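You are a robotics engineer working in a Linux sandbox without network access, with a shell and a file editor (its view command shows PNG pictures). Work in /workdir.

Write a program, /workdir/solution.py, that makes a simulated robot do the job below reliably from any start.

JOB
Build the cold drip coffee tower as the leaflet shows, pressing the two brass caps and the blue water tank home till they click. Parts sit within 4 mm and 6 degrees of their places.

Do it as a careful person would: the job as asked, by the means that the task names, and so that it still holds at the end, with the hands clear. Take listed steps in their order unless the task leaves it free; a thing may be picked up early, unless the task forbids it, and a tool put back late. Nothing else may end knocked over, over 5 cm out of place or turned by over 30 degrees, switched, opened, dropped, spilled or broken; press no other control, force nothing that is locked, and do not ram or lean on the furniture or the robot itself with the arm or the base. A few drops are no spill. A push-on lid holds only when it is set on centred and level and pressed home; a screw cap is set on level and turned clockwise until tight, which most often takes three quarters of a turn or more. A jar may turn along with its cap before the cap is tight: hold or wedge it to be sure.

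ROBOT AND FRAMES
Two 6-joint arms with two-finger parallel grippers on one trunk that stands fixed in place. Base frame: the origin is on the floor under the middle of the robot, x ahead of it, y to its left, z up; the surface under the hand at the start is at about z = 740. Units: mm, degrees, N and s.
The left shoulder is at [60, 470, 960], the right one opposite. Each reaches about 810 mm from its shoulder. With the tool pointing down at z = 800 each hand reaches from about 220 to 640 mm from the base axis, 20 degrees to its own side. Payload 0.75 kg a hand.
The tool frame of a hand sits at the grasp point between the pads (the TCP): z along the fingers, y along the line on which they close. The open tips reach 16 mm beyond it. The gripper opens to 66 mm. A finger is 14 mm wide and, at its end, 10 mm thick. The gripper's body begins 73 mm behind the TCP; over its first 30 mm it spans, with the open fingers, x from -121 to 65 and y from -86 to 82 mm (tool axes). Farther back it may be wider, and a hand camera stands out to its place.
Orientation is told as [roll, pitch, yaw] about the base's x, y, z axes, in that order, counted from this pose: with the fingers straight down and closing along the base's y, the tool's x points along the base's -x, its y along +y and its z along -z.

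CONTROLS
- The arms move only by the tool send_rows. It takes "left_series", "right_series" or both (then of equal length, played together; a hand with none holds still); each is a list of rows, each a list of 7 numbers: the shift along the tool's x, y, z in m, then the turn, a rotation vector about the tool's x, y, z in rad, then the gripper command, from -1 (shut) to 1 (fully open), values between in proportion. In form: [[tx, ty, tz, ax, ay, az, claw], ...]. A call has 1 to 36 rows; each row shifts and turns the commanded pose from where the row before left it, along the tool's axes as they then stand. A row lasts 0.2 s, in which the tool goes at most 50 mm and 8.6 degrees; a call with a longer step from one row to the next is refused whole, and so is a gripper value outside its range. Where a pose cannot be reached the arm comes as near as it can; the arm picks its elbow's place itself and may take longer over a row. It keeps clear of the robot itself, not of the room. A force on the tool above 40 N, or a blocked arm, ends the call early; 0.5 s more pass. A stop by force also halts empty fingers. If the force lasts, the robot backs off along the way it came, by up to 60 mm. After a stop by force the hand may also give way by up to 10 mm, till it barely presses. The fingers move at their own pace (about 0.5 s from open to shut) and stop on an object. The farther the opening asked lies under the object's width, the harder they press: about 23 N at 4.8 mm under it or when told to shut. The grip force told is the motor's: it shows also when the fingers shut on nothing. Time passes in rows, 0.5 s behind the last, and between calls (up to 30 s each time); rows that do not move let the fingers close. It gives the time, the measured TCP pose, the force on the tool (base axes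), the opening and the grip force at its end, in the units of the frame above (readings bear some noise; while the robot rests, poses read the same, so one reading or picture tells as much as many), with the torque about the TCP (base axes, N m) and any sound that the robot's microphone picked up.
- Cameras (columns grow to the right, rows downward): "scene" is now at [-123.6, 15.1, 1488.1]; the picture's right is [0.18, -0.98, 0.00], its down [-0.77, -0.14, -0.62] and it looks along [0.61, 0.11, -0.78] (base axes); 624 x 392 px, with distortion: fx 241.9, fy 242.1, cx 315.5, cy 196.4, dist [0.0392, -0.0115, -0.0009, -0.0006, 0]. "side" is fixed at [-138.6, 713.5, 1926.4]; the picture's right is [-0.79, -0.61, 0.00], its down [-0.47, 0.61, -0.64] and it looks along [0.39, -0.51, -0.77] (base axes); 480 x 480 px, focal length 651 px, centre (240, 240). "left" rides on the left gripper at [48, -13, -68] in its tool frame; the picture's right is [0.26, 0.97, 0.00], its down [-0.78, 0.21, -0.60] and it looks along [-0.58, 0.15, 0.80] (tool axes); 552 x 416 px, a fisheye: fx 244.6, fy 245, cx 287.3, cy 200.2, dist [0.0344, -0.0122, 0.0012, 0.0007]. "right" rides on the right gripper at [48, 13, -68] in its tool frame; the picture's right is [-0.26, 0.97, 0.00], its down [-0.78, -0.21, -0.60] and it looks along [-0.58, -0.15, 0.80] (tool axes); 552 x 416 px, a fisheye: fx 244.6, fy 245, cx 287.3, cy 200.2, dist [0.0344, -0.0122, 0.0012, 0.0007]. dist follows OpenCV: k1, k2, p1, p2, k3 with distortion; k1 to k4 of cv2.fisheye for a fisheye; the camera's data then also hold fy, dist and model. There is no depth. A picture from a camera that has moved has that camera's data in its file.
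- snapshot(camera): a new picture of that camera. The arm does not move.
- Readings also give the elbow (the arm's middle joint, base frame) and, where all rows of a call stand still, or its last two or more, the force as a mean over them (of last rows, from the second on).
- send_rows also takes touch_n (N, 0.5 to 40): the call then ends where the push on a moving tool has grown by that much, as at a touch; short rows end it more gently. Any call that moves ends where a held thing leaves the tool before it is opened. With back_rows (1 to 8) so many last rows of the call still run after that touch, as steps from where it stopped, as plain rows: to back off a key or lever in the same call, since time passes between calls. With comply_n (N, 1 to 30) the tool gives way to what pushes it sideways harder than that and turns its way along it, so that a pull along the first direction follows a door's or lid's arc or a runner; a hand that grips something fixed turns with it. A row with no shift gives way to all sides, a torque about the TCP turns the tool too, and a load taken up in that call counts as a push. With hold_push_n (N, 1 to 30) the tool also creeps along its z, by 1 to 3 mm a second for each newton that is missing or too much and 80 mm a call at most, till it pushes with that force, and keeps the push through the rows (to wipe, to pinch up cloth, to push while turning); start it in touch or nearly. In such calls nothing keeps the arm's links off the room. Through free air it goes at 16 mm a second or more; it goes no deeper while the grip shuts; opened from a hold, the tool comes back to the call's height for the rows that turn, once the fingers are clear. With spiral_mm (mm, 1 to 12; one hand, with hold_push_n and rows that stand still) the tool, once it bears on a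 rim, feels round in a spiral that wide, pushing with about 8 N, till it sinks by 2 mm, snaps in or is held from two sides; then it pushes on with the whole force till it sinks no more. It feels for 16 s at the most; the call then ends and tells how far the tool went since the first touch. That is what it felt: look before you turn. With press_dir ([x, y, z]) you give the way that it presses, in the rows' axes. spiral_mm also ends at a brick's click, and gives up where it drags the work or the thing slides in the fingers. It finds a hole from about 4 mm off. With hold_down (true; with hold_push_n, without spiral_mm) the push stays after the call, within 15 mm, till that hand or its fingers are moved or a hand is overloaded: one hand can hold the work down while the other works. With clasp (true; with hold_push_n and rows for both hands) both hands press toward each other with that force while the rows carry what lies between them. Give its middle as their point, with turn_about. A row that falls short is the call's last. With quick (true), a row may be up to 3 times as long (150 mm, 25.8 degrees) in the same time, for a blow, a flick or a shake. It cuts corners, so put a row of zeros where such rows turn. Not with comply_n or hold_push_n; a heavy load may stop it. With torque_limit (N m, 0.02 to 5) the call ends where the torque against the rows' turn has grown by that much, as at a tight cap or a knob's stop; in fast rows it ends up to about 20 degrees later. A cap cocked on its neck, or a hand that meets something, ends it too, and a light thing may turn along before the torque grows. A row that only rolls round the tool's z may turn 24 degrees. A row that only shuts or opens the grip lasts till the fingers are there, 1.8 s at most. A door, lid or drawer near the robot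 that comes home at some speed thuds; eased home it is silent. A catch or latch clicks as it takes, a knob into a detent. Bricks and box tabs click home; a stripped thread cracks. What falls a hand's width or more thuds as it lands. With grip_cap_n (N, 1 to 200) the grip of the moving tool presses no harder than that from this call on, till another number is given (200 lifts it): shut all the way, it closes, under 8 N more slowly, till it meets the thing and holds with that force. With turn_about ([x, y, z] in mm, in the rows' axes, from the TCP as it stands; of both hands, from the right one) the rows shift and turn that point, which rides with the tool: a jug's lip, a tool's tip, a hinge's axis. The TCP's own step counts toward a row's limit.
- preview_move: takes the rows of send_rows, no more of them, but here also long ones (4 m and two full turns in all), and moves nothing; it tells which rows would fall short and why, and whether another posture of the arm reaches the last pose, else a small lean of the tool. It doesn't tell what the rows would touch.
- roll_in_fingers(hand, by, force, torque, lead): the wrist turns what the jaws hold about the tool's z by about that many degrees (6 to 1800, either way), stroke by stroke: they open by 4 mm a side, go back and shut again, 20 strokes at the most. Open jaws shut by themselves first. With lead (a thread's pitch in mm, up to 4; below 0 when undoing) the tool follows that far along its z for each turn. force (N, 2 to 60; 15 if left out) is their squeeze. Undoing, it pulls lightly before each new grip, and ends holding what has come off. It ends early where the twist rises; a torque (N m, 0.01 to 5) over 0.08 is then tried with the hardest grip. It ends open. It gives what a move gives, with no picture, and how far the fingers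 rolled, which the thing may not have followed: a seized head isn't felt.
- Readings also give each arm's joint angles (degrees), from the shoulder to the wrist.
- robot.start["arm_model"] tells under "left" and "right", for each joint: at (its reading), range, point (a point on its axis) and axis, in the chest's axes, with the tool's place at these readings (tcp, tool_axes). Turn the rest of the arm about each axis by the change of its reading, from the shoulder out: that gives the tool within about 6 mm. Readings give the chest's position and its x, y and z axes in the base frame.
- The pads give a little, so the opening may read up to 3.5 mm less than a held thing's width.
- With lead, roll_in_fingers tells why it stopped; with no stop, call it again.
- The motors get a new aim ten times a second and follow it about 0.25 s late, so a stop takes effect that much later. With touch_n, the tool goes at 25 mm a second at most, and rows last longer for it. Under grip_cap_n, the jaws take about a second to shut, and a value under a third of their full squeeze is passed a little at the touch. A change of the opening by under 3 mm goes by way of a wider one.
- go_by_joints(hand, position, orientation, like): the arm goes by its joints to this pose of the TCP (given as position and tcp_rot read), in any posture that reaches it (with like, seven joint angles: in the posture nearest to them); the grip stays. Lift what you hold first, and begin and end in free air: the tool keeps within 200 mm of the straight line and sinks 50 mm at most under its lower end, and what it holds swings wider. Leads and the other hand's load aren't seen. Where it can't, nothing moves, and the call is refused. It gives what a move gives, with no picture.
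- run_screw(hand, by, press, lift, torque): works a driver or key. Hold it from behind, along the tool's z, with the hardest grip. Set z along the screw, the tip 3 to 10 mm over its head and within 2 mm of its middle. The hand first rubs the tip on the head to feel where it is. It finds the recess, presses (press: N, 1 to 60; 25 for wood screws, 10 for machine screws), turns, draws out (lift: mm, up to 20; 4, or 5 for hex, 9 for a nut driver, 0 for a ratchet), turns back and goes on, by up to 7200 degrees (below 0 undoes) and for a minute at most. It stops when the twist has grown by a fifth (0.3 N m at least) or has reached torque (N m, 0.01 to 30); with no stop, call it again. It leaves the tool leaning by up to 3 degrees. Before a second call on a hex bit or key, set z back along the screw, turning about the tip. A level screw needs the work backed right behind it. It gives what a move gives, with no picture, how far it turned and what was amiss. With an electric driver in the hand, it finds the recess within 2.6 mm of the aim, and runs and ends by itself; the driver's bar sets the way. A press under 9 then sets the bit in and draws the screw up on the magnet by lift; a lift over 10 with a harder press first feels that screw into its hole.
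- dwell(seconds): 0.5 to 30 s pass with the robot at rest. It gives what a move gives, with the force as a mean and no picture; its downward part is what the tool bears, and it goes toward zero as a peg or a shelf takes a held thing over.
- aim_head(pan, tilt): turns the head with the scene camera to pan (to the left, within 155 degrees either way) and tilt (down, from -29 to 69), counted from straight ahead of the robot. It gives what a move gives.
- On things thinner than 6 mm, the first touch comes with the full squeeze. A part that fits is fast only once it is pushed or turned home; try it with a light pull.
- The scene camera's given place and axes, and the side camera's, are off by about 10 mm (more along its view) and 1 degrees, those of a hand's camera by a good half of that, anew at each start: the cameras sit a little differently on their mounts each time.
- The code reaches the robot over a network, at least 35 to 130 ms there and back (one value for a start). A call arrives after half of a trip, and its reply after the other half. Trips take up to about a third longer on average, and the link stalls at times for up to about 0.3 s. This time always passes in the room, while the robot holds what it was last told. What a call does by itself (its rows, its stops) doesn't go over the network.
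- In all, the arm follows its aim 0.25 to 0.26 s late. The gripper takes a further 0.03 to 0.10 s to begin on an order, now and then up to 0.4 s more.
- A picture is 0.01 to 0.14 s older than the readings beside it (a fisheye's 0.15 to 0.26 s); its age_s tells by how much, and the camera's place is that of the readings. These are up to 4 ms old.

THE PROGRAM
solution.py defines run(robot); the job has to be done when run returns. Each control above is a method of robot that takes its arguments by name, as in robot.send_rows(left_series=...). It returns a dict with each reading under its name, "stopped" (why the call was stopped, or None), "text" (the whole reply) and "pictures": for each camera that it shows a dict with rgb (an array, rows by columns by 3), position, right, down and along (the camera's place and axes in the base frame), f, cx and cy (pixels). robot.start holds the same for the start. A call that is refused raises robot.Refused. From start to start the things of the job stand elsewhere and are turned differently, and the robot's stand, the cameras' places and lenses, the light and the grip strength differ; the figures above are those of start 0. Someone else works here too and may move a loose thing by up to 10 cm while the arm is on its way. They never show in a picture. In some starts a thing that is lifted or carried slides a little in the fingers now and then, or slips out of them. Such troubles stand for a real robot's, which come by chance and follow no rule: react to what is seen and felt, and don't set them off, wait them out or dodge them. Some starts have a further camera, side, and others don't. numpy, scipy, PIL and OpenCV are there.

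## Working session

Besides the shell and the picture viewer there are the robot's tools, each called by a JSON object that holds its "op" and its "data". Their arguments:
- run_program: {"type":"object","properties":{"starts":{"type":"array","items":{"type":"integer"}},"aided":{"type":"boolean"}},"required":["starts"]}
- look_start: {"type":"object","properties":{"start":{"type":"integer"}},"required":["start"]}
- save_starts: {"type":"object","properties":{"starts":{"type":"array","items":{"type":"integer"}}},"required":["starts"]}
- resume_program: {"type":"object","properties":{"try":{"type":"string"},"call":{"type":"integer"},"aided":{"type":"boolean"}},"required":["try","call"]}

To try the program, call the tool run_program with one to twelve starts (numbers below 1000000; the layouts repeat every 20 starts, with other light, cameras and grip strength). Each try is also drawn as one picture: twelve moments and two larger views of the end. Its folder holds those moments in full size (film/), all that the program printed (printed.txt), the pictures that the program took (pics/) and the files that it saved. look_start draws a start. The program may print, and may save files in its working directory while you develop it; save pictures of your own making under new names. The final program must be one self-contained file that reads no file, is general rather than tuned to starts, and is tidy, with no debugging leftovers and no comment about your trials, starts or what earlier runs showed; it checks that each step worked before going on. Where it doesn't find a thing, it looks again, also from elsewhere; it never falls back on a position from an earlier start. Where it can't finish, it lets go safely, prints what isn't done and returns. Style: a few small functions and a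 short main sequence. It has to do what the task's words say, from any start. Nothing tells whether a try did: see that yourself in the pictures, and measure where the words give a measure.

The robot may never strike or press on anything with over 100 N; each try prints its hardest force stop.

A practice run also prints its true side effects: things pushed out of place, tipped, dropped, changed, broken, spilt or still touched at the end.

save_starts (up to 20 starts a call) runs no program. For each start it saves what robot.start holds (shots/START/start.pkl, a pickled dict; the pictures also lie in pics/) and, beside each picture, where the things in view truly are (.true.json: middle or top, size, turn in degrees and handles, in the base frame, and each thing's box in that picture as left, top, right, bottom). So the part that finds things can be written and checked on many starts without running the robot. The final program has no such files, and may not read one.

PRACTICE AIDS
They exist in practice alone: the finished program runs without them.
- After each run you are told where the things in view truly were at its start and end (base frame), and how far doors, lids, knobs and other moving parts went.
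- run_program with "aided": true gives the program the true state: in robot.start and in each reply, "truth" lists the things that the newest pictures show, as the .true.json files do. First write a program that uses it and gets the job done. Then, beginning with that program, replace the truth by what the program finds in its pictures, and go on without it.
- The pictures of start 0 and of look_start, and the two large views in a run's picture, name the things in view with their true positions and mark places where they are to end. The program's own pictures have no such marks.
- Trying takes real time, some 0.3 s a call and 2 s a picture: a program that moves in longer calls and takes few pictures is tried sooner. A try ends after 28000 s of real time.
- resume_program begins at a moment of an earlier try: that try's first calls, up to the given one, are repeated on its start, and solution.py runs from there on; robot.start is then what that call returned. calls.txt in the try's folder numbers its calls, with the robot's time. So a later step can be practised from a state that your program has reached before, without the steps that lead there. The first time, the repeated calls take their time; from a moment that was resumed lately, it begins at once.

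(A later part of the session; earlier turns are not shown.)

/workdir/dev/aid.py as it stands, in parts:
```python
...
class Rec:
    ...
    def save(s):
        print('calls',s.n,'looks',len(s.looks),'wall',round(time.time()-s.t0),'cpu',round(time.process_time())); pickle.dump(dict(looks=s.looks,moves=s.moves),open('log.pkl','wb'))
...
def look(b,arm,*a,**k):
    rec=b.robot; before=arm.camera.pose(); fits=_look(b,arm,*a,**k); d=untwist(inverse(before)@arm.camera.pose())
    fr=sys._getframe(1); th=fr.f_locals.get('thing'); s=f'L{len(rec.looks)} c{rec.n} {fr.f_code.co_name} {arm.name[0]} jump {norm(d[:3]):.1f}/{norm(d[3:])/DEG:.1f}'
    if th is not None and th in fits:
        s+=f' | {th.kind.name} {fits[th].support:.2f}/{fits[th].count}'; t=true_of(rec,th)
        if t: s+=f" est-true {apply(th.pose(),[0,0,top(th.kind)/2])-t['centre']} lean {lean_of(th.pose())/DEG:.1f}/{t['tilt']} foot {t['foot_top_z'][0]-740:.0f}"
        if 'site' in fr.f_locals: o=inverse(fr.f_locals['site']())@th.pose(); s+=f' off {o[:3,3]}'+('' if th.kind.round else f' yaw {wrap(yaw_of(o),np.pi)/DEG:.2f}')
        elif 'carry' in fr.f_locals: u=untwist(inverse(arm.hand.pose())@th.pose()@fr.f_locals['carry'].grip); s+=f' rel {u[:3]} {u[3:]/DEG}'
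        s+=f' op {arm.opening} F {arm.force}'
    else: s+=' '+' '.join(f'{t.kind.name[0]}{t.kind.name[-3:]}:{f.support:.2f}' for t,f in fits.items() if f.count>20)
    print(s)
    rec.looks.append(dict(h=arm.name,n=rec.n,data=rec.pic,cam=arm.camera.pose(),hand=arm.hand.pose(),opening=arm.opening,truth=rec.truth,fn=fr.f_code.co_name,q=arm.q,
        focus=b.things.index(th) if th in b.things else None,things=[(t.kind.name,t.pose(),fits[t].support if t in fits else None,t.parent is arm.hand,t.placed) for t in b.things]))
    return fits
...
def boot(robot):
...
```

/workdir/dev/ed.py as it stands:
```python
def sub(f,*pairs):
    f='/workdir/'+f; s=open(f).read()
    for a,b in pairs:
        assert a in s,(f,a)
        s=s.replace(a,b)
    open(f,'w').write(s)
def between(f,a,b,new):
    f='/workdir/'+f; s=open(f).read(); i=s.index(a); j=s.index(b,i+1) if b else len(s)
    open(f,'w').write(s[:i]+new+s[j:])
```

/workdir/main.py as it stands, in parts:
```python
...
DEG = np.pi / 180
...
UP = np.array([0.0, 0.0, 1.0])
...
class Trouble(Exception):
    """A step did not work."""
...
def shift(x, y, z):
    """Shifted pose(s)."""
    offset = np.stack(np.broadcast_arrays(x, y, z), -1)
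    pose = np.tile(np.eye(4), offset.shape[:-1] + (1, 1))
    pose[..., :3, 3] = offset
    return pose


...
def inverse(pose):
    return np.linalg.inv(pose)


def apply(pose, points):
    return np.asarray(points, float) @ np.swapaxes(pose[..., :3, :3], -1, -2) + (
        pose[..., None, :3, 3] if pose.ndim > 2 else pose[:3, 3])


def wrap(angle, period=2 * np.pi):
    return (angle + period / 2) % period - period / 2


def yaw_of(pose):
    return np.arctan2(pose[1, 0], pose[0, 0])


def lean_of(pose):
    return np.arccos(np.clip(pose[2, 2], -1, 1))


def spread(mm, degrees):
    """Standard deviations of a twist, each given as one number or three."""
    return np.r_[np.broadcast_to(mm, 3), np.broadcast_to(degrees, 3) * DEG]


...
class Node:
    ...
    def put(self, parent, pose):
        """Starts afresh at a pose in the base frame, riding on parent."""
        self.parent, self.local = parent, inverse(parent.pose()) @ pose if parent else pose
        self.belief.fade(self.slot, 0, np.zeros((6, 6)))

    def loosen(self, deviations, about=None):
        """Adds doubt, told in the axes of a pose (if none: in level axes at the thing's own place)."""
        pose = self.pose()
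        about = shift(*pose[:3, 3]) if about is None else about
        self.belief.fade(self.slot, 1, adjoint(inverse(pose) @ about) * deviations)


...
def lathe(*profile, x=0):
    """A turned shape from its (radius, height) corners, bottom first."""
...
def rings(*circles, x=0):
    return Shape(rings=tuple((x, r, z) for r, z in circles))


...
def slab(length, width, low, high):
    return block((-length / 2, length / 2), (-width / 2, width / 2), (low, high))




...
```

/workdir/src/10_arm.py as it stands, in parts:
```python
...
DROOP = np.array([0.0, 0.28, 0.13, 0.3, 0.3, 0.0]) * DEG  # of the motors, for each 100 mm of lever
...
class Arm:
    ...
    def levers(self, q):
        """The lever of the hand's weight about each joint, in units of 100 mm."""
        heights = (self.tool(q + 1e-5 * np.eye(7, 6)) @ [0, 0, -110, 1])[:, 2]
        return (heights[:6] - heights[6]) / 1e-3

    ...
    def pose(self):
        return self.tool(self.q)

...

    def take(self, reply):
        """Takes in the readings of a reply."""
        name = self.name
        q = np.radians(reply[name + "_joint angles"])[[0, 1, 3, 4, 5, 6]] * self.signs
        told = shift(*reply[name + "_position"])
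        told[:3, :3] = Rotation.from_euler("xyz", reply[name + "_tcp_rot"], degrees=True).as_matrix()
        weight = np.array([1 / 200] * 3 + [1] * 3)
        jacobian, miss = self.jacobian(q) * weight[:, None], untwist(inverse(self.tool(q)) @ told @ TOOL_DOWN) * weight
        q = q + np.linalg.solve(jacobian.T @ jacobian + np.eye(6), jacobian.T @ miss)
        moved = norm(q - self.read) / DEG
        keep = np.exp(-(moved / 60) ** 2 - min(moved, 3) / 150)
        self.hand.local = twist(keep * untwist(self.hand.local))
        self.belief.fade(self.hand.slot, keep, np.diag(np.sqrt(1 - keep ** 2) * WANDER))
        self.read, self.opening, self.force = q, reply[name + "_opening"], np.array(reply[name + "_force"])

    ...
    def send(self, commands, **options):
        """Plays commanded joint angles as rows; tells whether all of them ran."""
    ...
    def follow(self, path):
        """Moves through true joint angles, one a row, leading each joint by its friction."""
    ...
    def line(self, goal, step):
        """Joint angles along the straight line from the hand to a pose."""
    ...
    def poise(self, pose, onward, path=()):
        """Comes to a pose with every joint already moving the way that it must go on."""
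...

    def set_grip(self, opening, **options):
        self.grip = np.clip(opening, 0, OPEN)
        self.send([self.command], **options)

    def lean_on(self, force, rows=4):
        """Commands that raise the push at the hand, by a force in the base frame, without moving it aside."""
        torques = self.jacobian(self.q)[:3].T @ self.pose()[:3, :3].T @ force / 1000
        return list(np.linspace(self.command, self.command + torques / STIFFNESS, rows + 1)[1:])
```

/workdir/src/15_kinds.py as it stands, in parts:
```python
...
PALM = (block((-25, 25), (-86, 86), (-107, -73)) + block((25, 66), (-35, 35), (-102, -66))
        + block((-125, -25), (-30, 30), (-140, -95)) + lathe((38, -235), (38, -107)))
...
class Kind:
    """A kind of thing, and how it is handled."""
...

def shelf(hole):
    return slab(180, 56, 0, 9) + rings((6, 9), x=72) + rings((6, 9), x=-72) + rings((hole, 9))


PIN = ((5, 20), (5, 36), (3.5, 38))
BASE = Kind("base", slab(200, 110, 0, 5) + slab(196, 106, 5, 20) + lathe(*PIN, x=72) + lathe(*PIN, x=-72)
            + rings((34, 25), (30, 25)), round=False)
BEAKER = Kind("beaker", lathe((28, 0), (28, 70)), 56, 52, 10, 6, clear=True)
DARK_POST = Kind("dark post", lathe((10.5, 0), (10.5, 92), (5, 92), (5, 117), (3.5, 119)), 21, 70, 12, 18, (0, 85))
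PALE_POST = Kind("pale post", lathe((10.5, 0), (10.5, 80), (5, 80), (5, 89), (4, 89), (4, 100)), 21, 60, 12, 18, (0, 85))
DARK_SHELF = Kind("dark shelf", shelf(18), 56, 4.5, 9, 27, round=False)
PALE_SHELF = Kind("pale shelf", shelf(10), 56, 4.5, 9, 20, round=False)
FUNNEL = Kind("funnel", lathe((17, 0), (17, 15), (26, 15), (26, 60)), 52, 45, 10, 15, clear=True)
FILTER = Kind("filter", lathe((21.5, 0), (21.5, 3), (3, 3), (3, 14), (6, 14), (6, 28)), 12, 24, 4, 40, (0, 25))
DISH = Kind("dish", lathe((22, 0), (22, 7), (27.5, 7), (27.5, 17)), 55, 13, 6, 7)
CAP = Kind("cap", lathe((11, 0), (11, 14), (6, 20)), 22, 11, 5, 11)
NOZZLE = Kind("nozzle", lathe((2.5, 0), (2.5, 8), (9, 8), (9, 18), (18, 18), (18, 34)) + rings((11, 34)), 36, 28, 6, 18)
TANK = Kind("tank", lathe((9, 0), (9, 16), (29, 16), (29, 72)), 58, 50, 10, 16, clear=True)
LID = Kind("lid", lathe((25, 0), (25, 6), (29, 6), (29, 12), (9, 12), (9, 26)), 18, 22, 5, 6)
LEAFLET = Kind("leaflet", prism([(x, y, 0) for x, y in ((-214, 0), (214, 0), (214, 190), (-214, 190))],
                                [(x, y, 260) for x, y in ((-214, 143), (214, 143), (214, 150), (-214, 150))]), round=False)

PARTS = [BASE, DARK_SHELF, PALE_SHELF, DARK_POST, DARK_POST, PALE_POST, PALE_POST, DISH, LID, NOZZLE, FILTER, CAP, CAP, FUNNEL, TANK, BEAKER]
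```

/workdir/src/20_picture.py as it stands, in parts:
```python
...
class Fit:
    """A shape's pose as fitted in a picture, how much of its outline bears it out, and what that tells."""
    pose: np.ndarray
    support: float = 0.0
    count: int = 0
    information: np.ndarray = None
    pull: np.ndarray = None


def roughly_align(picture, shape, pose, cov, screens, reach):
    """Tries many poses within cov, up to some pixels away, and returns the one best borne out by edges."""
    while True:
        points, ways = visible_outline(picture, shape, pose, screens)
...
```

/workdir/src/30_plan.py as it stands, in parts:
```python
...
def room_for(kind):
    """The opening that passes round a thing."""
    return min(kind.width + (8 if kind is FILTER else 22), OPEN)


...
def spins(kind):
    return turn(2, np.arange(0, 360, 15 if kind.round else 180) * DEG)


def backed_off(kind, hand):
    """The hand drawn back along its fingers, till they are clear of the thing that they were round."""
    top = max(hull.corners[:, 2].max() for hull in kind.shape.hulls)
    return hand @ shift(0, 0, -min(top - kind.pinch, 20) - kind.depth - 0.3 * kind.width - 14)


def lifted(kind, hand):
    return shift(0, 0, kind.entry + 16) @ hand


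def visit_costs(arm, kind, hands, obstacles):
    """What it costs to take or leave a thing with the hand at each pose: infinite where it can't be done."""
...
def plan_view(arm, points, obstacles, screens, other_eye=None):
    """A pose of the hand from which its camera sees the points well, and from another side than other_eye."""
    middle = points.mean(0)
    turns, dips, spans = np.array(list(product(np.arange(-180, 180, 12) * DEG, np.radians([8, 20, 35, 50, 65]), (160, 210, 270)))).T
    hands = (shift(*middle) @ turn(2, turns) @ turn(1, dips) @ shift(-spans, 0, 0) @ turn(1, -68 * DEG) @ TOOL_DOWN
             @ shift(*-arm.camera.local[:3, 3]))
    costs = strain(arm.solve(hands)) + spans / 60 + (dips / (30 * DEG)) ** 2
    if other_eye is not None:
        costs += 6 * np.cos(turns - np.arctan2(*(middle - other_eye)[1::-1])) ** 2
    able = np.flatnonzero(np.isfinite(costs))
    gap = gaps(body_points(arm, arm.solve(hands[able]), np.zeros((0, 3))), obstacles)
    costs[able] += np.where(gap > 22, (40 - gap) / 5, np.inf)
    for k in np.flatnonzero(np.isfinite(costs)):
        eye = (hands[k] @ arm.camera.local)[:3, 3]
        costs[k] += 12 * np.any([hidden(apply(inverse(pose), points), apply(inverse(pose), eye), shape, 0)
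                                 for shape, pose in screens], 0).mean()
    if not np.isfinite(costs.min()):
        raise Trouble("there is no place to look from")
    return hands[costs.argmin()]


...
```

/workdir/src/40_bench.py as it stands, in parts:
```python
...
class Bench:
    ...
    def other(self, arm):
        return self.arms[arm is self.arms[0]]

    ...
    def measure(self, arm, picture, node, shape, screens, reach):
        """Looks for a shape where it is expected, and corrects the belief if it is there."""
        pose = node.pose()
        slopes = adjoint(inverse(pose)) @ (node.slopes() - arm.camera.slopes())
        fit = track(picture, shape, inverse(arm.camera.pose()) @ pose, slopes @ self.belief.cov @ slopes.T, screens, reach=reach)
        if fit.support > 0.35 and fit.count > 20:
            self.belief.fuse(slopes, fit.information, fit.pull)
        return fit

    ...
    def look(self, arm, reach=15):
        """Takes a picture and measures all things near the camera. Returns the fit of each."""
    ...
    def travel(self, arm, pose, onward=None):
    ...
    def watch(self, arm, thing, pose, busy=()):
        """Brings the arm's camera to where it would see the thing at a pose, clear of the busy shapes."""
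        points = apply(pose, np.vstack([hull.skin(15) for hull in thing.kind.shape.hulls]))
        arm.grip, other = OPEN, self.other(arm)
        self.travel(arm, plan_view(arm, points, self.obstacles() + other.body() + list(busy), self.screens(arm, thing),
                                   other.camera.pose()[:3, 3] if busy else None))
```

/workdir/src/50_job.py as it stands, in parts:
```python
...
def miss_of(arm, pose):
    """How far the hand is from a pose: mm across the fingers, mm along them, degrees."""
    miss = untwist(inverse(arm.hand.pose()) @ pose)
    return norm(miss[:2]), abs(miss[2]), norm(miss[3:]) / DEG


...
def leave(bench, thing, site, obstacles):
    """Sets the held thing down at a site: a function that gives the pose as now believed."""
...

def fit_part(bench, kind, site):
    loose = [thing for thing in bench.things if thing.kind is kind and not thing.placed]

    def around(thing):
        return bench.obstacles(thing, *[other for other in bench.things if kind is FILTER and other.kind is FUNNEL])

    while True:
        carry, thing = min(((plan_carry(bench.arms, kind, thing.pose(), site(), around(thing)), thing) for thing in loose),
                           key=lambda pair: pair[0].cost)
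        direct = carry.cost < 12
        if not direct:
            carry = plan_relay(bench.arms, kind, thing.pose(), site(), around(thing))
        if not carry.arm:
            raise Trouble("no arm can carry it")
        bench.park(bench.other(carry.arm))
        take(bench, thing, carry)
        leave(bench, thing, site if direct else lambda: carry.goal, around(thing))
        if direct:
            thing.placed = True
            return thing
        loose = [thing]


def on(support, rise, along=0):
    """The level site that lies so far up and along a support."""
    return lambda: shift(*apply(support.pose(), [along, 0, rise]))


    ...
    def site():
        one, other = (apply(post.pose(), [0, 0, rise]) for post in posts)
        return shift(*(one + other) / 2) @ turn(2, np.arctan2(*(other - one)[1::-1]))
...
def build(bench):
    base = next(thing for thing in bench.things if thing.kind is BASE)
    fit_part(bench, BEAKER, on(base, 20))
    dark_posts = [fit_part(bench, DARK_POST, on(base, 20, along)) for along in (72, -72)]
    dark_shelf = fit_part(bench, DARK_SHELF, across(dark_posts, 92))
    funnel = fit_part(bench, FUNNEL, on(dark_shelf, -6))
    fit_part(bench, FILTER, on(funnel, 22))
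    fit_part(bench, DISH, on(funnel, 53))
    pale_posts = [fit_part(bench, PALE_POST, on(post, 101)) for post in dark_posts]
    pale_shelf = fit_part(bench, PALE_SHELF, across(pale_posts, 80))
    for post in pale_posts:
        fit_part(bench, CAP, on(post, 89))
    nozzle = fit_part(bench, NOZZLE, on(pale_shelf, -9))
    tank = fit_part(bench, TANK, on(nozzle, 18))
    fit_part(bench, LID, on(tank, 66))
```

```bash
cd /workdir; python3 - <<'E'
import sys; sys.path[:0]=['dev']
from ed import *
between('src/15_kinds.py','def shelf(hole):','LEAFLET = ','''def shelf(hole):
    return slab(180, 56, 0, 9) + rings((5.5, 9), x=72) + rings((5.5, 9), x=-72) + rings((hole, 9))


def marks(radius, *heights):
    return rings(*((radius + 0.1, z + side) for z in heights for side in (-0.5, 0.5)))


PIN = ((4.4, 20), (4.4, 37.7))
BASE = Kind("base", slab(200, 110, 4, 8.5) + slab(194.6, 104.6, 8.5, 20) + lathe(*PIN, x=72) + lathe(*PIN, x=-72)
            + lathe((34, 20), (34, 26.6)) + rings((30.1, 26.6)), round=False)
BEAKER = Kind("beaker", lathe((28, 0), (28, 70)) + rings((25.7, 70)) + marks(28, 23.3, 46.6), 56, 52, 10, 7, clear=True)
DARK_POST = Kind("dark post", lathe((10.4, 0), (10.4, 92), (4.6, 92), (4.6, 117), (3.3, 119)), 21, 70, 12, 18, (0, 85))
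PALE_POST = Kind("pale post", lathe((10.4, 0), (10.4, 80), (4.6, 80), (4.6, 89), (3.45, 89), (3.45, 98.5), (2.1, 100)),
                 21, 60, 12, 18, (0, 85))
DARK_SHELF = Kind("dark shelf", shelf(18.5), 56, 4.5, 9, 27, round=False)
PALE_SHELF = Kind("pale shelf", shelf(10.5), 56, 4.5, 9, 20, round=False)
FUNNEL = Kind("funnel", lathe((15.8, 0), (17.7, 2.6), (17.7, 18), (26, 18), (26, 60)) + rings((22.6, 60)),
              52, 45, 10, 18, clear=True)
FILTER = Kind("filter", lathe((21.5, 0), (21.5, 2.5), (2.9, 2.5), (2.9, 15), (5.9, 15), (5.9, 26.4), (4.8, 28)),
              12, 24, 4, 38, (0, 20))
DISH = Kind("dish", lathe((20.7, 0), (21.8, 2), (21.8, 7), (27.5, 7), (27.5, 17)), 55, 13, 6, 7)
CAP = Kind("cap", lathe((11, 0), (11, 12), (9.6, 16.3), (4.8, 20)), 22, 9, 5, 11)
NOZZLE = Kind("nozzle", lathe((1.8, 0), (1.8, 8.5), (9.4, 8.5), (9.4, 18.5), (17.6, 18.5), (17.6, 34)) + rings((11.2, 34)),
              36, 28, 6, 10)
TANK = Kind("tank", lathe((9, 0), (9, 11.5), (24.5, 11.5), (29, 19), (29, 72)) + rings((26.4, 72)) + marks(29, 36.8, 56.3),
            58, 50, 10, 12, clear=True)
LID = Kind("lid", lathe((22.7, 0), (22.7, 7.8), (29, 7.8), (29, 12.8), (8.4, 12.8), (8.4, 24.2), (7.2, 26)), 17.5, 21, 5, 8)
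''')
between('src/50_job.py','def take(','def fit_part(','''def slacken(thing, amount):
    """Allows for a held thing having slid between the fingertips."""
    thing.loosen(amount * spread((0.4, 0.15, 0.4), (0.15, 0.4, 0.15)), thing.parent.pose() @ shift(2, 0, 16 - thing.kind.depth))


def take(bench, thing, carry):
    arm, kind = carry.arm, thing.kind
    arm.grip = room_for(kind)
    grasp = thing.pose() @ carry.grip
    bench.travel(arm, backed_off(kind, grasp), grasp)
    for _ in range(4):
        thing.loosen(spread((1.5, 1.5, 0.2), (0.1, 0.1, 0 if kind.round else 0.5)))
        if not bench.look(arm)[thing].good:
            raise Trouble("it is not where it was")
        grasp = thing.pose() @ carry.grip
        across, _, degrees = miss_of(arm, backed_off(kind, grasp))
        if across < 1.0 and degrees < 1.0:
            break
        arm.poise(backed_off(kind, grasp), grasp)
    arm.follow(arm.line(grasp, 6))
    bench.look(arm)
    arm.set_grip(0)
    thing.put(arm.hand, thing.pose())
    thing.local = shift(0, -apply(thing.local, [0, 0, kind.pinch])[1], 0) @ thing.local
    slacken(thing, 3)
    if abs(arm.opening + 1 - kind.width) > 3:
        raise Trouble("the fingers did not get hold of it")
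    arm.follow(arm.line(lifted(kind, arm.hand.pose()), 6))
    bench.look(arm)


class Setting:
    """Sets a held thing into a site: a function that gives its pose as now believed."""

    def __init__(self, bench, thing, site, obstacles):
        self.bench, self.thing, self.kind, self.site = bench, thing, thing.kind, site
        self.arm = next(arm for arm in bench.arms if thing.parent is arm.hand)
        costs = visit_costs(self.arm, self.kind, site() @ spins(self.kind) @ inverse(thing.local), obstacles)
        if not np.isfinite(costs.min()):
            raise Trouble("the hand has no room there")
        self.spin = spins(self.kind)[costs.argmin()]

    def hand(self, height, aside=(0, 0)):
        return shift(*aside, height) @ self.site() @ self.spin @ inverse(self.thing.local)

    def off(self):
        """The thing's pose, told from the site."""
        return inverse(self.site() @ self.spin) @ self.thing.pose()

    def sight(self, slack=1):
        slacken(self.thing, slack)
        for arm in (self.arm, self.bench.other(self.arm)):
            self.bench.look(arm)

    def misfit(self):
        """By how much the thing would miss the mouth of its place, if it went straight down."""
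        reach = 0 if self.kind.round else 72
        ends = np.array([[reach, 0, 0], [-reach, 0, 0]])
        return norm((apply(self.off(), ends) - ends)[:, :2], axis=1).max() + max(lean_of(self.off()) / DEG - 1, 0)

    def line_up(self):
        hover = self.kind.entry + 5
        for _ in range(4):
            for _ in range(3):
                self.arm.poise(self.hand(hover), self.hand(0))
                if self.misfit() < 0.7:
                    break
            self.sight()
            if self.misfit() < 0.9:
                return

    def lower(self, height):
        self.arm.follow(self.arm.line(shift(0, 0, height - self.off()[2, 3]) @ self.arm.hand.pose(), 2.5))

    def enter(self):
        """Tries the thing gently in the mouth of its place; tells whether it went in."""
        self.line_up()
        self.lower(self.kind.entry - 8)
        self.sight()
        return self.off()[2, 3] < self.kind.entry - 3.5

    def press(self):
        for _ in range(8):
            self.arm.send(self.arm.lean_on(-4 * UP))
            self.sight(2)
            if "click" in self.arm.heard:
                return

    def run(self, support):
        bench, arm, thing, kind = self.bench, self.arm, self.thing, self.kind
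        bench.travel(arm, self.hand(kind.entry + 16), self.hand(0))
        bench.watch(bench.other(arm), thing, self.site(), [(PALM, self.hand(0)), (PALM, backed_off(kind, self.hand(0)))])
        self.sight(2)
        for attempt in range(5):
            if self.enter():
                break
            self.lower(kind.entry + 10)
        else:
            raise Trouble("it does not go in")
        self.lower(-3)
        self.sight(2)
        if kind in (CAP, TANK) and support:
            self.press()
        arm.relax()
        arm.set_grip(room_for(kind))
        thing.put(support, thing.pose())
        thing.loosen(spread((1, 1, 2), (1, 1, 0 if kind.round else 0.5)))
        arm.follow(arm.line(backed_off(kind, arm.hand.pose()), 6))
        bench.look(bench.other(arm))
        bench.look(arm)
        thing.put(support, self.site() @ self.spin)
        thing.loosen(spread((0.6, 0.6, 1), (0.3, 0.3, 0 if kind.round else 0.3)))
        bench.look(bench.other(arm))


''')
sub('src/50_job.py',("leave(bench, thing, site if direct else lambda: carry.goal, around(thing))","Setting(bench, thing, site if direct else lambda: carry.goal, around(thing)).run(bench.base if direct else None)"),
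 ("    base = next(thing","    base = bench.base = next(thing"),("on(dark_shelf, -6)","on(dark_shelf, -9)"),("on(pale_shelf, -9)","on(pale_shelf, -9.5)"),("on(nozzle, 18)","on(nozzle, 22.5)"),("on(tank, 66)","on(tank, 64.2)"))
sub('src/10_arm.py',("    def set_grip(",'''    def relax(self):
        """Takes the push off whatever the hand touches."""
        self.send([self.read + DROOP * self.levers(self.read)])

    def set_grip('''))
sub('src/20_picture.py',("    pull: np.ndarray = None\n","""    pull: np.ndarray = None

    @property
    def good(self):
        return self.support > 0.35 and self.count > 20
"""))
sub('src/40_bench.py',("if fit.support > 0.35 and fit.count > 20:","if fit.good:"))
sub('src/30_plan.py',("(160, 210, 270)","(130, 160, 200, 250, 320, 400)"),("gap > 22, (40 - gap) / 5","gap > 18, (40 - gap) / 5"))
sub('dev/aid.py',("fr=sys._getframe(1); th=fr.f_locals.get('thing');","fr=sys._getframe(1); S=fr.f_locals.get('self'); S=S if isinstance(S,Setting) else None; fr=fr.f_back if fr.f_code.co_name=='sight' else fr; th=S.thing if S else fr.f_locals.get('thing');"),
 ("if 'site' in fr.f_locals: o=inverse(fr.f_locals['site']())@th.pose(); s+=f' off {o[:3,3]}'+('' if th.kind.round else f' yaw {wrap(yaw_of(o),np.pi)/DEG:.2f}')","if S: o=S.off(); s+=f' off {o[:3,3]} mis {S.misfit():.1f}'"),
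 ("s+=f' op {arm.opening} F {arm.force}'","s+=f' op {arm.opening} F {arm.force}' if arm.opening<64 else f' d {norm(th.pose()[:3,3]-arm.camera.pose()[:3,3]):.0f}'"))
E
cat > dev/s_aid.py <<'E'
import sys; sys.path[:0]=['/workdir/dev','/workdir']
from aid import *
def run(robot):
    rec,b=boot(robot)
    try: build(b)
    except Exception: traceback.print_exc(file=sys.stdout)
    rec.save(); print(' '*1500)
E
python3 build.py && python3 -c "import sys; sys.path[:0]=['dev']; import aid" && cp dev/s_aid.py solution.py; cat dev/p1.py
```

```text
from off import *
from tr import truth
import time
KINDS={k.name:k for k in [BASE]+[s[0] for s in STEPS]}
def kname(n):
    w=n.split()
    if w[1]=='tower' and w[0] in('dark','pale'): return w[0]+' '+w[2]
    return 'filter' if 'filter' in n else w[-1]
def layout(s):
    out=[]
    for t in truth(s):
        k=KINDS[kname(t['name'])]; h=max(h.corners[:,2].max() for h in k.shape.hulls)
        P=shift(*t['centre'])@turn(2,t['yaw']*DEG)@turn(1,t['tilt']*DEG)@shift(0,0,-h/2)
        out.append([k,P])
    return out
if __name__=='__main__':
  print(len(HAND_SKIN))
  for s in map(int,sys.argv[1:]):
    b=Belief(); st=pickle.load(open(f'shots/{s}/start.pkl','rb')); arms=[Arm(Fake(st),h,b) for h in('left','right')]
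    L=layout(s); base=[P for k,P in L if k is BASE][0]; done=[]; line=''; t0=time.time()
    for k,x,z in STEPS:
        c=[e for e in L if e[0] is k and not any(e is d for d in done)]
        if not c: line+=f' {k.name}:unseen'; continue
        e=c[0]; obs=[(o[0].shape,o[1]) for o in L if o is not e and not (k is FILTER and o[0] is FUNNEL)]; goal=base@shift(x,0,z)
        r=plan_carry(arms,k,e[1],goal,obs)
        if r.arm: line+=f' {k.name[0]}{k.name[-4:]}:{r.arm.name[0]}{r.cost:.0f}/{np.degrees(np.arccos(-r.grip[2,2])):.0f}'
        else: line+=f' {k.name[0]}{k.name[-4:]}:--'
        e[1]=goal; done.append(e)
    print(s,line,round(time.time()-t0))
```

{"op": "run_program", "data": {"starts": [1,2,3,8,13], "aided": true}}

```text
start 1: the program ran to its end; ended at 280 s after 155 calls; force stops 0; side effects: tower long1 is still touched; picture: runs/018_start1/film.png
truly, at the start (base frame, mm): coffee tower base middle [369.0, 48.0, 759.0], turned -89.0 degrees; dark tower post middle [684.0, 285.0, 811.0], turned -115.0 degrees; pale tower post middle [635.0, 179.0, 802.0], turned -115.0 degrees; dark tower post middle [660.0, 232.0, 811.0], turned -115.0 degrees; pale tower post middle [611.0, 127.0, 802.0], turned -115.0 degrees; dark tower shelf middle [472.0, -329.0, 758.0], turned -85.0 degrees; pale tower shelf middle [562.0, -321.0, 758.0], turned -85.0 degrees; small glass beaker middle [395.0, -154.0, 775.0], turned -90.0 degrees; amber coffee funnel middle [586.0, 22.0, 770.0], turned 172.0 degrees; steel filter disc middle [379.0, 245.0, 754.0], turned -4.0 degrees; white drip dish middle [314.0, -152.0, 748.0], turned -92.0 degrees; brass drip nozzle middle [502.0, -97.0, 757.0], turned 140.0 degrees; wooden tank lid middle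 [482.0, 254.0, 753.0], turned 80.0 degrees; brass post cap middle [530.0, 79.0, 750.0], turned 172.0 degrees; brass post cap middle [493.0, -153.0, 750.0], turned 77.0 degrees; blue water tank middle [287.0, -288.0, 776.0], turned -41.0 degrees
truly, at the end (base frame, mm): coffee tower base middle [369.0, 48.0, 759.0], turned -89.0 degrees; dark tower post middle [370.0, -24.0, 819.0], turned -134.0 degrees; pale tower post middle [633.0, 180.0, 802.0], turned -114.0 degrees; dark tower post middle [367.0, 119.0, 829.0], turned -102.0 degrees; pale tower post middle [610.0, 126.0, 802.0], turned -114.0 degrees; dark tower shelf middle [472.0, -329.0, 758.0], turned -85.0 degrees; pale tower shelf middle [562.0, -321.0, 758.0], turned -85.0 degrees; small glass beaker middle [369.0, 48.0, 795.0], turned -75.0 degrees; amber coffee funnel middle [586.0, 22.0, 770.0], turned 172.0 degrees; steel filter disc middle [379.0, 245.0, 754.0], turned -4.0 degrees; white drip dish middle [314.0, -152.0, 748.0], turned -92.0 degrees; brass drip nozzle middle [502.0, -97.0, 757.0], turned 140.0 degrees; wooden tank lid middle [482.0, 254.0, 753.0], turned 80.0 degrees; brass post cap middle [530.0, 79.0, 750.0], turned 172.0 degrees; brass post cap middle [493.0, -153.0, 750.0], turned 77.0 degrees; blue water tank middle [287.0, -288.0, 776.0], turned -41.0 degrees
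2 est-true [ 1.  -0.4 16.6] lean 0.4/1 foot 20 off [ 1.4  1.1 17.3] mis 1.8 d 260
Traceback (most recent call last):
  File "solution.py", line 5, in run
    try: build(b)
         ~~~~~^^^
  File "/workdir/main.py", line 1100, in build
    dark_posts = [fit_part(bench, DARK_POST, on(base, 20, along)) for along in (72, -72)]
                  ~~~~~~~~^^^^^^^^^^^^^^^^^^^^^^^^^^^^^^^^^^^^^^^
  File "/workdir/dev/aid.py", line 63, in fit_part
    print('==',kind.name,b.robot.n); return _fit(b,kind,*a)
                                            ~~~~^^^^^^^^^^^
  File "/workdir/main.py", line 1077, in fit_part
    Setting(bench, thing, site if direct else lambda: carry.goal, around(thing)).run(bench.base if direct else None)
    ~~~~~~~~~~~~~~~~~~~~~~~~~~~~~~~~~~~~~~~~~~~~~~~~~~~~~~~~~~~~~~~~~~~~~~~~~~~~~~~~^^^^^^^^^^^^^^^^^^^^^^^^^^^^^^^^
  File "/workdir/main.py", line 1044, in run
    raise Trouble("it does not go in")
main.Trouble: it does not go in
calls 155 looks 74 wall 359 cpu 70

start 2: the program ran to its end; ended at 415 s after 226 calls; force stops 0; side effects: none; picture: runs/018_start2/film.png
truly, at the start (base frame, mm): coffee tower base middle [536.0, -26.0, 759.0], turned 87.0 degrees; dark tower post middle [664.0, 318.0, 811.0], turned -90.0 degrees; pale tower post middle [663.0, 202.0, 802.0], turned -90.0 degrees; dark tower post middle [663.0, 260.0, 811.0], turned -90.0 degrees; pale tower post middle [662.0, 144.0, 802.0], turned -90.0 degrees; dark tower shelf middle [480.0, -346.0, 758.0], turned -87.0 degrees; pale tower shelf middle [570.0, -341.0, 758.0], turned -87.0 degrees; small glass beaker middle [429.0, 243.0, 775.0], turned -88.0 degrees; amber coffee funnel middle [509.0, 401.0, 770.0], turned 64.0 degrees; steel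 filter disc middle [413.0, 78.0, 754.0], turned 26.0 degrees; white drip dish middle [407.0, -49.0, 748.0], turned -135.0 degrees; brass drip nozzle middle [304.0, -147.0, 757.0], turned -41.0 degrees; wooden tank lid middle [325.0, 264.0, 753.0], turned -134.0 degrees; brass post cap middle [421.0, -189.0, 750.0], turned -24.0 degrees; brass post cap middle [325.0, -378.0, 750.0], turned 104.0 degrees; blue water tank middle [287.0, -66.0, 776.0], turned -26.0 degrees
truly, at the end (base frame, mm): coffee tower base middle [536.0, -26.0, 759.0], turned 87.0 degrees; dark tower post middle [541.0, 45.0, 819.0], turned -91.0 degrees; pale tower post middle [662.0, 202.0, 802.0], turned -90.0 degrees; dark tower post middle [532.0, -98.0, 819.0], turned -120.0 degrees; pale tower post middle [662.0, 144.0, 802.0], turned -90.0 degrees; dark tower shelf middle [537.0, -26.0, 857.0], turned -93.0 degrees; pale tower shelf middle [570.0, -341.0, 758.0], turned -87.0 degrees; small glass beaker middle [535.0, -27.0, 795.0], turned 165.0 degrees; amber coffee funnel middle [538.0, -26.0, 873.0], turned -60.0 degrees; steel filter disc middle [413.0, 78.0, 754.0], turned 26.0 degrees; white drip dish middle [407.0, -49.0, 748.0], turned -135.0 degrees; brass drip nozzle middle [304.0, -147.0, 757.0], turned -41.0 degrees; wooden tank lid middle [325.0, 264.0, 753.0], turned -134.0 degrees; brass post cap middle [421.0, -189.0, 750.0], turned -24.0 degrees; brass post cap middle [325.0, -378.0, 750.0], turned 104.0 degrees; blue water tank middle [287.0, -66.0, 776.0], turned -26.0 degrees
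5 2.2 1.7] mis 3.3 d 261
L107 c224 run r jump 0.1/0.0 | funnel 0.65/122 est-true [ 0.5 -0.2 -0.7] lean 1.4/0 foot 103 off [ 1.9  1.5 -0.6] mis 2.8 d 261
L108 c225 run l jump 3.0/0.3 | funnel 0.59/197 est-true [ 0.4 -0.6 -0.4] lean 1.1/0 foot 103 off [ 2.   1.3 -0.3] mis 2.5 d 169
L109 c226 run r jump 0.2/0.0 | funnel 0.66/123 est-true [-0.6 -0.3 -0.5] lean 0.2/0 foot 103 off [ 0.7  0.3 -0.5] mis 0.7 d 261
== filter 226
Traceback (most recent call last):
  File "solution.py", line 5, in run
    try: build(b)
         ~~~~~^^^
  File "/workdir/main.py", line 1103, in build
    fit_part(bench, FILTER, on(funnel, 22))
    ~~~~~~~~^^^^^^^^^^^^^^^^^^^^^^^^^^^^^^^
  File "/workdir/dev/aid.py", line 63, in fit_part
    print('==',kind.name,b.robot.n); return _fit(b,kind,*a)
                                            ~~~~^^^^^^^^^^^
  File "/workdir/main.py", line 1074, in fit_part
    raise Trouble("no arm can carry it")
main.Trouble: no arm can carry it
calls 226 looks 110 wall 493 cpu 108

start 3: the program ran to its end; ended at 925 s after 484 calls; force stops 1, the hardest at 42 N; side effects: none; picture: runs/018_start3/film.png
truly, at the start (base frame, mm): coffee tower base middle [431.0, -85.0, 759.0], turned 108.0 degrees; dark tower post middle [579.0, 371.0, 811.0], turned -119.0 degrees; pale tower post middle [523.0, 269.0, 802.0], turned -119.0 degrees; dark tower post middle [551.0, 320.0, 811.0], turned -119.0 degrees; pale tower post middle [496.0, 218.0, 802.0], turned -119.0 degrees; dark tower shelf middle [469.0, -317.0, 758.0], turned -96.0 degrees; pale tower shelf middle [558.0, -326.0, 758.0], turned -96.0 degrees; small glass beaker middle [482.0, 103.0, 775.0], turned 5.0 degrees; amber coffee funnel middle [340.0, 415.0, 770.0],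 turned -98.0 degrees; steel filter disc middle [312.0, 279.0, 754.0], turned -18.0 degrees; white drip dish middle [386.0, 276.0, 748.0], turned 95.0 degrees; brass drip nozzle middle [291.0, 4.0, 757.0], turned 1.0 degrees; wooden tank lid middle [333.0, 170.0, 753.0], turned 106.0 degrees; brass post cap middle [588.0, -44.0, 750.0], turned 158.0 degrees; brass post cap middle [595.0, -92.0, 750.0], turned 96.0 degrees; blue water tank middle [365.0, -487.0, 776.0], turned -175.0 degrees
truly, at the end (base frame, mm): coffee tower base middle [431.0, -85.0, 759.0], turned 108.0 degrees; dark tower post middle [453.0, -154.0, 820.0], turned -147.0 degrees; pale tower post middle [453.0, -154.0, 911.0], turned 136.0 degrees; dark tower post middle [408.0, -17.0, 819.0], turned 135.0 degrees; pale tower post middle [408.0, -17.0, 911.0], turned 135.0 degrees; dark tower shelf middle [432.0, -86.0, 856.0], turned -72.0 degrees; pale tower shelf middle [431.0, -86.0, 946.0], turned -72.0 degrees; small glass beaker middle [431.0, -86.0, 795.0], turned -31.0 degrees; amber coffee funnel middle [432.0, -86.0, 873.0], turned 106.0 degrees; steel filter disc middle [432.0, -85.0, 880.0], turned -76.0 degrees; white drip dish middle [433.0, -85.0, 904.0], turned -45.0 degrees; brass drip nozzle middle [312.0, 10.0, 758.0], turned -67.0 degrees; wooden tank lid middle [333.0, 170.0, 753.0], turned 106.0 degrees; brass post cap middle [588.0, -44.0, 750.0], turned 158.0 degrees; brass post cap middle [408.0, -18.0, 961.0], turned 76.0 degrees; blue water tank middle [365.0, -487.0, 776.0], turned -175.0 degrees
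 481 stops so far: 1, the hardest at 42 N
L238 c482 run l jump 0.4/0.1 | cap 0.51/63 est-true [1.4 3.6 7.3] lean 3.0/0 foot 211 off [0.5 1.6 4.1] mis 3.7 d 248
L239 c483 run r jump 1.1/0.1 | cap 0.18/126 est-true [1.4 3.6 7.3] lean 3.0/0 foot 211 off [0.5 1.6 4.1] mis 3.7 op 44.0 F [ 8.3 10.5  0.8]
L240 c484 run l jump 0.4/0.1 | cap 0.54/59 est-true [2.7 1.9 5.9] lean 0.0/0 foot 211 off [-0.3 -0.2  2.8] mis 0.4 d 250
== cap 484
Traceback (most recent call last):
  File "solution.py", line 5, in run
    try: build(b)
         ~~~~~^^^
  File "/workdir/main.py", line 1108, in build
    fit_part(bench, CAP, on(post, 89))
    ~~~~~~~~^^^^^^^^^^^^^^^^^^^^^^^^^^
  File "/workdir/dev/aid.py", line 63, in fit_part
    print('==',kind.name,b.robot.n); return _fit(b,kind,*a)
                                            ~~~~^^^^^^^^^^^
  File "/workdir/main.py", line 1074, in fit_part
    raise Trouble("no arm can carry it")
main.Trouble: no arm can carry it
calls 484 looks 241 wall 1119 cpu 238

start 8: the program ran to its end; ended at 894 s after 483 calls; force stops 1, the hardest at 42 N; side effects: none; picture: runs/018_start8/film.png
truly, at the start (base frame, mm): coffee tower base middle [420.0, -103.0, 759.0], turned 82.0 degrees; dark tower post middle [616.0, 314.0, 811.0], turned -74.0 degrees; pale tower post middle [648.0, 202.0, 802.0], turned -74.0 degrees; dark tower post middle [632.0, 258.0, 811.0], turned -74.0 degrees; pale tower post middle [663.0, 146.0, 802.0], turned -74.0 degrees; dark tower shelf middle [485.0, -367.0, 758.0], turned -96.0 degrees; pale tower shelf middle [575.0, -376.0, 758.0], turned -96.0 degrees; small glass beaker middle [365.0, 147.0, 775.0], turned 152.0 degrees; amber coffee funnel middle [397.0, 331.0, 770.0], turned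 145.0 degrees; steel filter disc middle [377.0, 55.0, 754.0], turned 123.0 degrees; white drip dish middle [465.0, 206.0, 748.0], turned -13.0 degrees; brass drip nozzle middle [309.0, -119.0, 757.0], turned 59.0 degrees; wooden tank lid middle [561.0, 46.0, 753.0], turned 178.0 degrees; brass post cap middle [341.0, -488.0, 750.0], turned -37.0 degrees; brass post cap middle [564.0, -28.0, 750.0], turned 150.0 degrees; blue water tank middle [291.0, -296.0, 776.0], turned -40.0 degrees
truly, at the end (base frame, mm): coffee tower base middle [420.0, -104.0, 759.0], turned 82.0 degrees; dark tower post middle [431.0, -32.0, 820.0], turned -105.0 degrees; pale tower post middle [430.0, -33.0, 911.0], turned -91.0 degrees; dark tower post middle [410.0, -175.0, 820.0], turned -104.0 degrees; pale tower post middle [410.0, -174.0, 911.0], turned -136.0 degrees; dark tower shelf middle [421.0, -104.0, 857.0], turned -98.0 degrees; pale tower shelf middle [421.0, -103.0, 946.0], turned -98.0 degrees; small glass beaker middle [420.0, -105.0, 795.0], turned -151.0 degrees; amber coffee funnel middle [422.0, -105.0, 873.0], turned -1.0 degrees; steel filter disc middle [422.0, -105.0, 880.0], turned 165.0 degrees; white drip dish middle [422.0, -106.0, 905.0], turned 45.0 degrees; brass drip nozzle middle [309.0, -119.0, 757.0], turned 59.0 degrees; wooden tank lid middle [561.0, 46.0, 753.0], turned 178.0 degrees; brass post cap middle [430.0, -33.0, 960.0], turned 76.0 degrees; brass post cap middle [564.0, -28.0, 750.0], turned 150.0 degrees; blue water tank middle [291.0, -296.0, 776.0], turned -40.0 degrees
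s so far: 1, the hardest at 42 N
L234 c481 run l jump 0.2/0.0 | cap 0.39/45 est-true [ 1.8 -0.2  2.2] lean 0.4/0 foot 210 off [-1.  -0.9 -0. ] mis 1.3 d 254
L235 c482 run r jump 1.5/0.1 | cap 0.72/106 est-true [0.6 0.4 2.2] lean 0.5/0 foot 210 off [-0.7  0.4  0. ] mis 0.8 op 43.8 F [-0.4 -0.1 -5.4]
L236 c483 run l jump 0.1/0.0 | cap 0.51/57 est-true [1.3 1.1 2.4] lean 0.0/0 foot 210 off [ 0.1 -0.1  0.2] mis 0.1 d 253
== cap 483
Traceback (most recent call last):
  File "solution.py", line 5, in run
    try: build(b)
         ~~~~~^^^
  File "/workdir/main.py", line 1108, in build
    fit_part(bench, CAP, on(post, 89))
    ~~~~~~~~^^^^^^^^^^^^^^^^^^^^^^^^^^
  File "/workdir/dev/aid.py", line 63, in fit_part
    print('==',kind.name,b.robot.n); return _fit(b,kind,*a)
                                            ~~~~^^^^^^^^^^^
  File "/workdir/main.py", line 1074, in fit_part
    raise Trouble("no arm can carry it")
main.Trouble: no arm can carry it
calls 483 looks 237 wall 1100 cpu 228

start 13: the program ran to its end; ended at 1185 s after 661 calls; force stops 3, the hardest at 41 N; side effects: none; picture: runs/018_start13/film.png
truly, at the start (base frame, mm): coffee tower base middle [426.0, -82.0, 759.0], turned -10.0 degrees; dark tower post middle [557.0, 268.0, 811.0], turned -98.0 degrees; pale tower post middle [542.0, 153.0, 802.0], turned -98.0 degrees; dark tower post middle [549.0, 211.0, 811.0], turned -98.0 degrees; pale tower post middle [534.0, 96.0, 802.0], turned -98.0 degrees; dark tower shelf middle [504.0, -398.0, 758.0], turned -97.0 degrees; pale tower shelf middle [593.0, -409.0, 758.0], turned -97.0 degrees; small glass beaker middle [374.0, 60.0, 775.0], turned -136.0 degrees; amber coffee funnel middle [444.0, 178.0, 770.0],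 turned -9.0 degrees; steel filter disc middle [431.0, 284.0, 754.0], turned -17.0 degrees; white drip dish middle [662.0, 179.0, 748.0], turned 12.0 degrees; brass drip nozzle middle [464.0, -249.0, 757.0], turned 175.0 degrees; wooden tank lid middle [604.0, 380.0, 753.0], turned -121.0 degrees; brass post cap middle [342.0, -194.0, 750.0], turned 31.0 degrees; brass post cap middle [421.0, -186.0, 750.0], turned 63.0 degrees; blue water tank middle [297.0, -445.0, 776.0], turned 16.0 degrees
truly, at the end (base frame, mm): coffee tower base middle [426.0, -82.0, 759.0], turned -10.0 degrees; dark tower post middle [497.0, -94.0, 819.0], turned -44.0 degrees; pale tower post middle [497.0, -94.0, 911.0], turned -59.0 degrees; dark tower post middle [355.0, -69.0, 819.0], turned -78.0 degrees; pale tower post middle [355.0, -70.0, 911.0], turned -119.0 degrees; dark tower shelf middle [426.0, -82.0, 856.0], turned 170.0 degrees; pale tower shelf middle [426.0, -83.0, 945.0], turned 170.0 degrees; small glass beaker middle [427.0, -81.0, 795.0], turned -150.0 degrees; amber coffee funnel middle [426.0, -82.0, 873.0], turned -2.0 degrees; steel filter disc middle [425.0, -82.0, 880.0], turned -79.0 degrees; white drip dish middle [427.0, -82.0, 904.0], turned -30.0 degrees; brass drip nozzle middle [426.0, -83.0, 948.0], turned -150.0 degrees; wooden tank lid middle [426.0, -82.0, 1033.0], turned 120.0 degrees; brass post cap middle [497.0, -94.0, 960.0], turned 60.0 degrees; brass post cap middle [355.0, -70.0, 960.0], turned -135.0 degrees; blue water tank middle [426.0, -83.0, 991.0], turned 60.0 degrees
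 0.1/0.0 | lid 0.69/153 est-true [1.7 0.6 0.8] lean 0.3/1 foot 282 off [-0.2 -0.4  2.3] mis 0.4 d 200
  TEXT 653 stops so far: 3, the hardest at 41 N
L329 c654 run l jump 0.2/0.0 | lid 0.65/286 est-true [1.1 1.1 0.9] lean 0.7/1 foot 280 off [-0.1 -1.   0.3] mis 1.0 op 16.4 F [ 11.9 -14.8   3. ]
L330 c655 run r jump 0.1/0.0 | lid 0.71/150 est-true [ 0.9  1.3 -0.2] lean 0.4/1 foot 280 off [ 0.1 -0.9  0.2] mis 0.9 d 202
  TEXT 656 stops so far: 3, the hardest at 41 N
  TEXT 657 stops so far: 3, the hardest at 41 N
  TEXT 658 stops so far: 3, the hardest at 41 N
L331 c659 run r jump 0.1/0.0 | lid 0.73/187 est-true [ 1.3  1.7 -0.8] lean 0.5/0 foot 280 off [ 1.7 -1.  -1.4] mis 2.0 d 203
L332 c660 run l jump 1.6/0.1 | lid 0.72/271 est-true [1.1 0.6 0. ] lean 0.4/0 foot 280 off [ 1.  -0.3 -0.6] mis 1.0 op 39.2 F [  8.8 -13.6   2.1]
L333 c661 run r jump 0.2/0.0 | lid 0.71/187 est-true [ 0.9 -0.1  0.2] lean 0.0/0 foot 280 off [ 0.5  0.4 -0.5] mis 0.6 d 201
calls 661 looks 334 wall 1533 cpu 326
```

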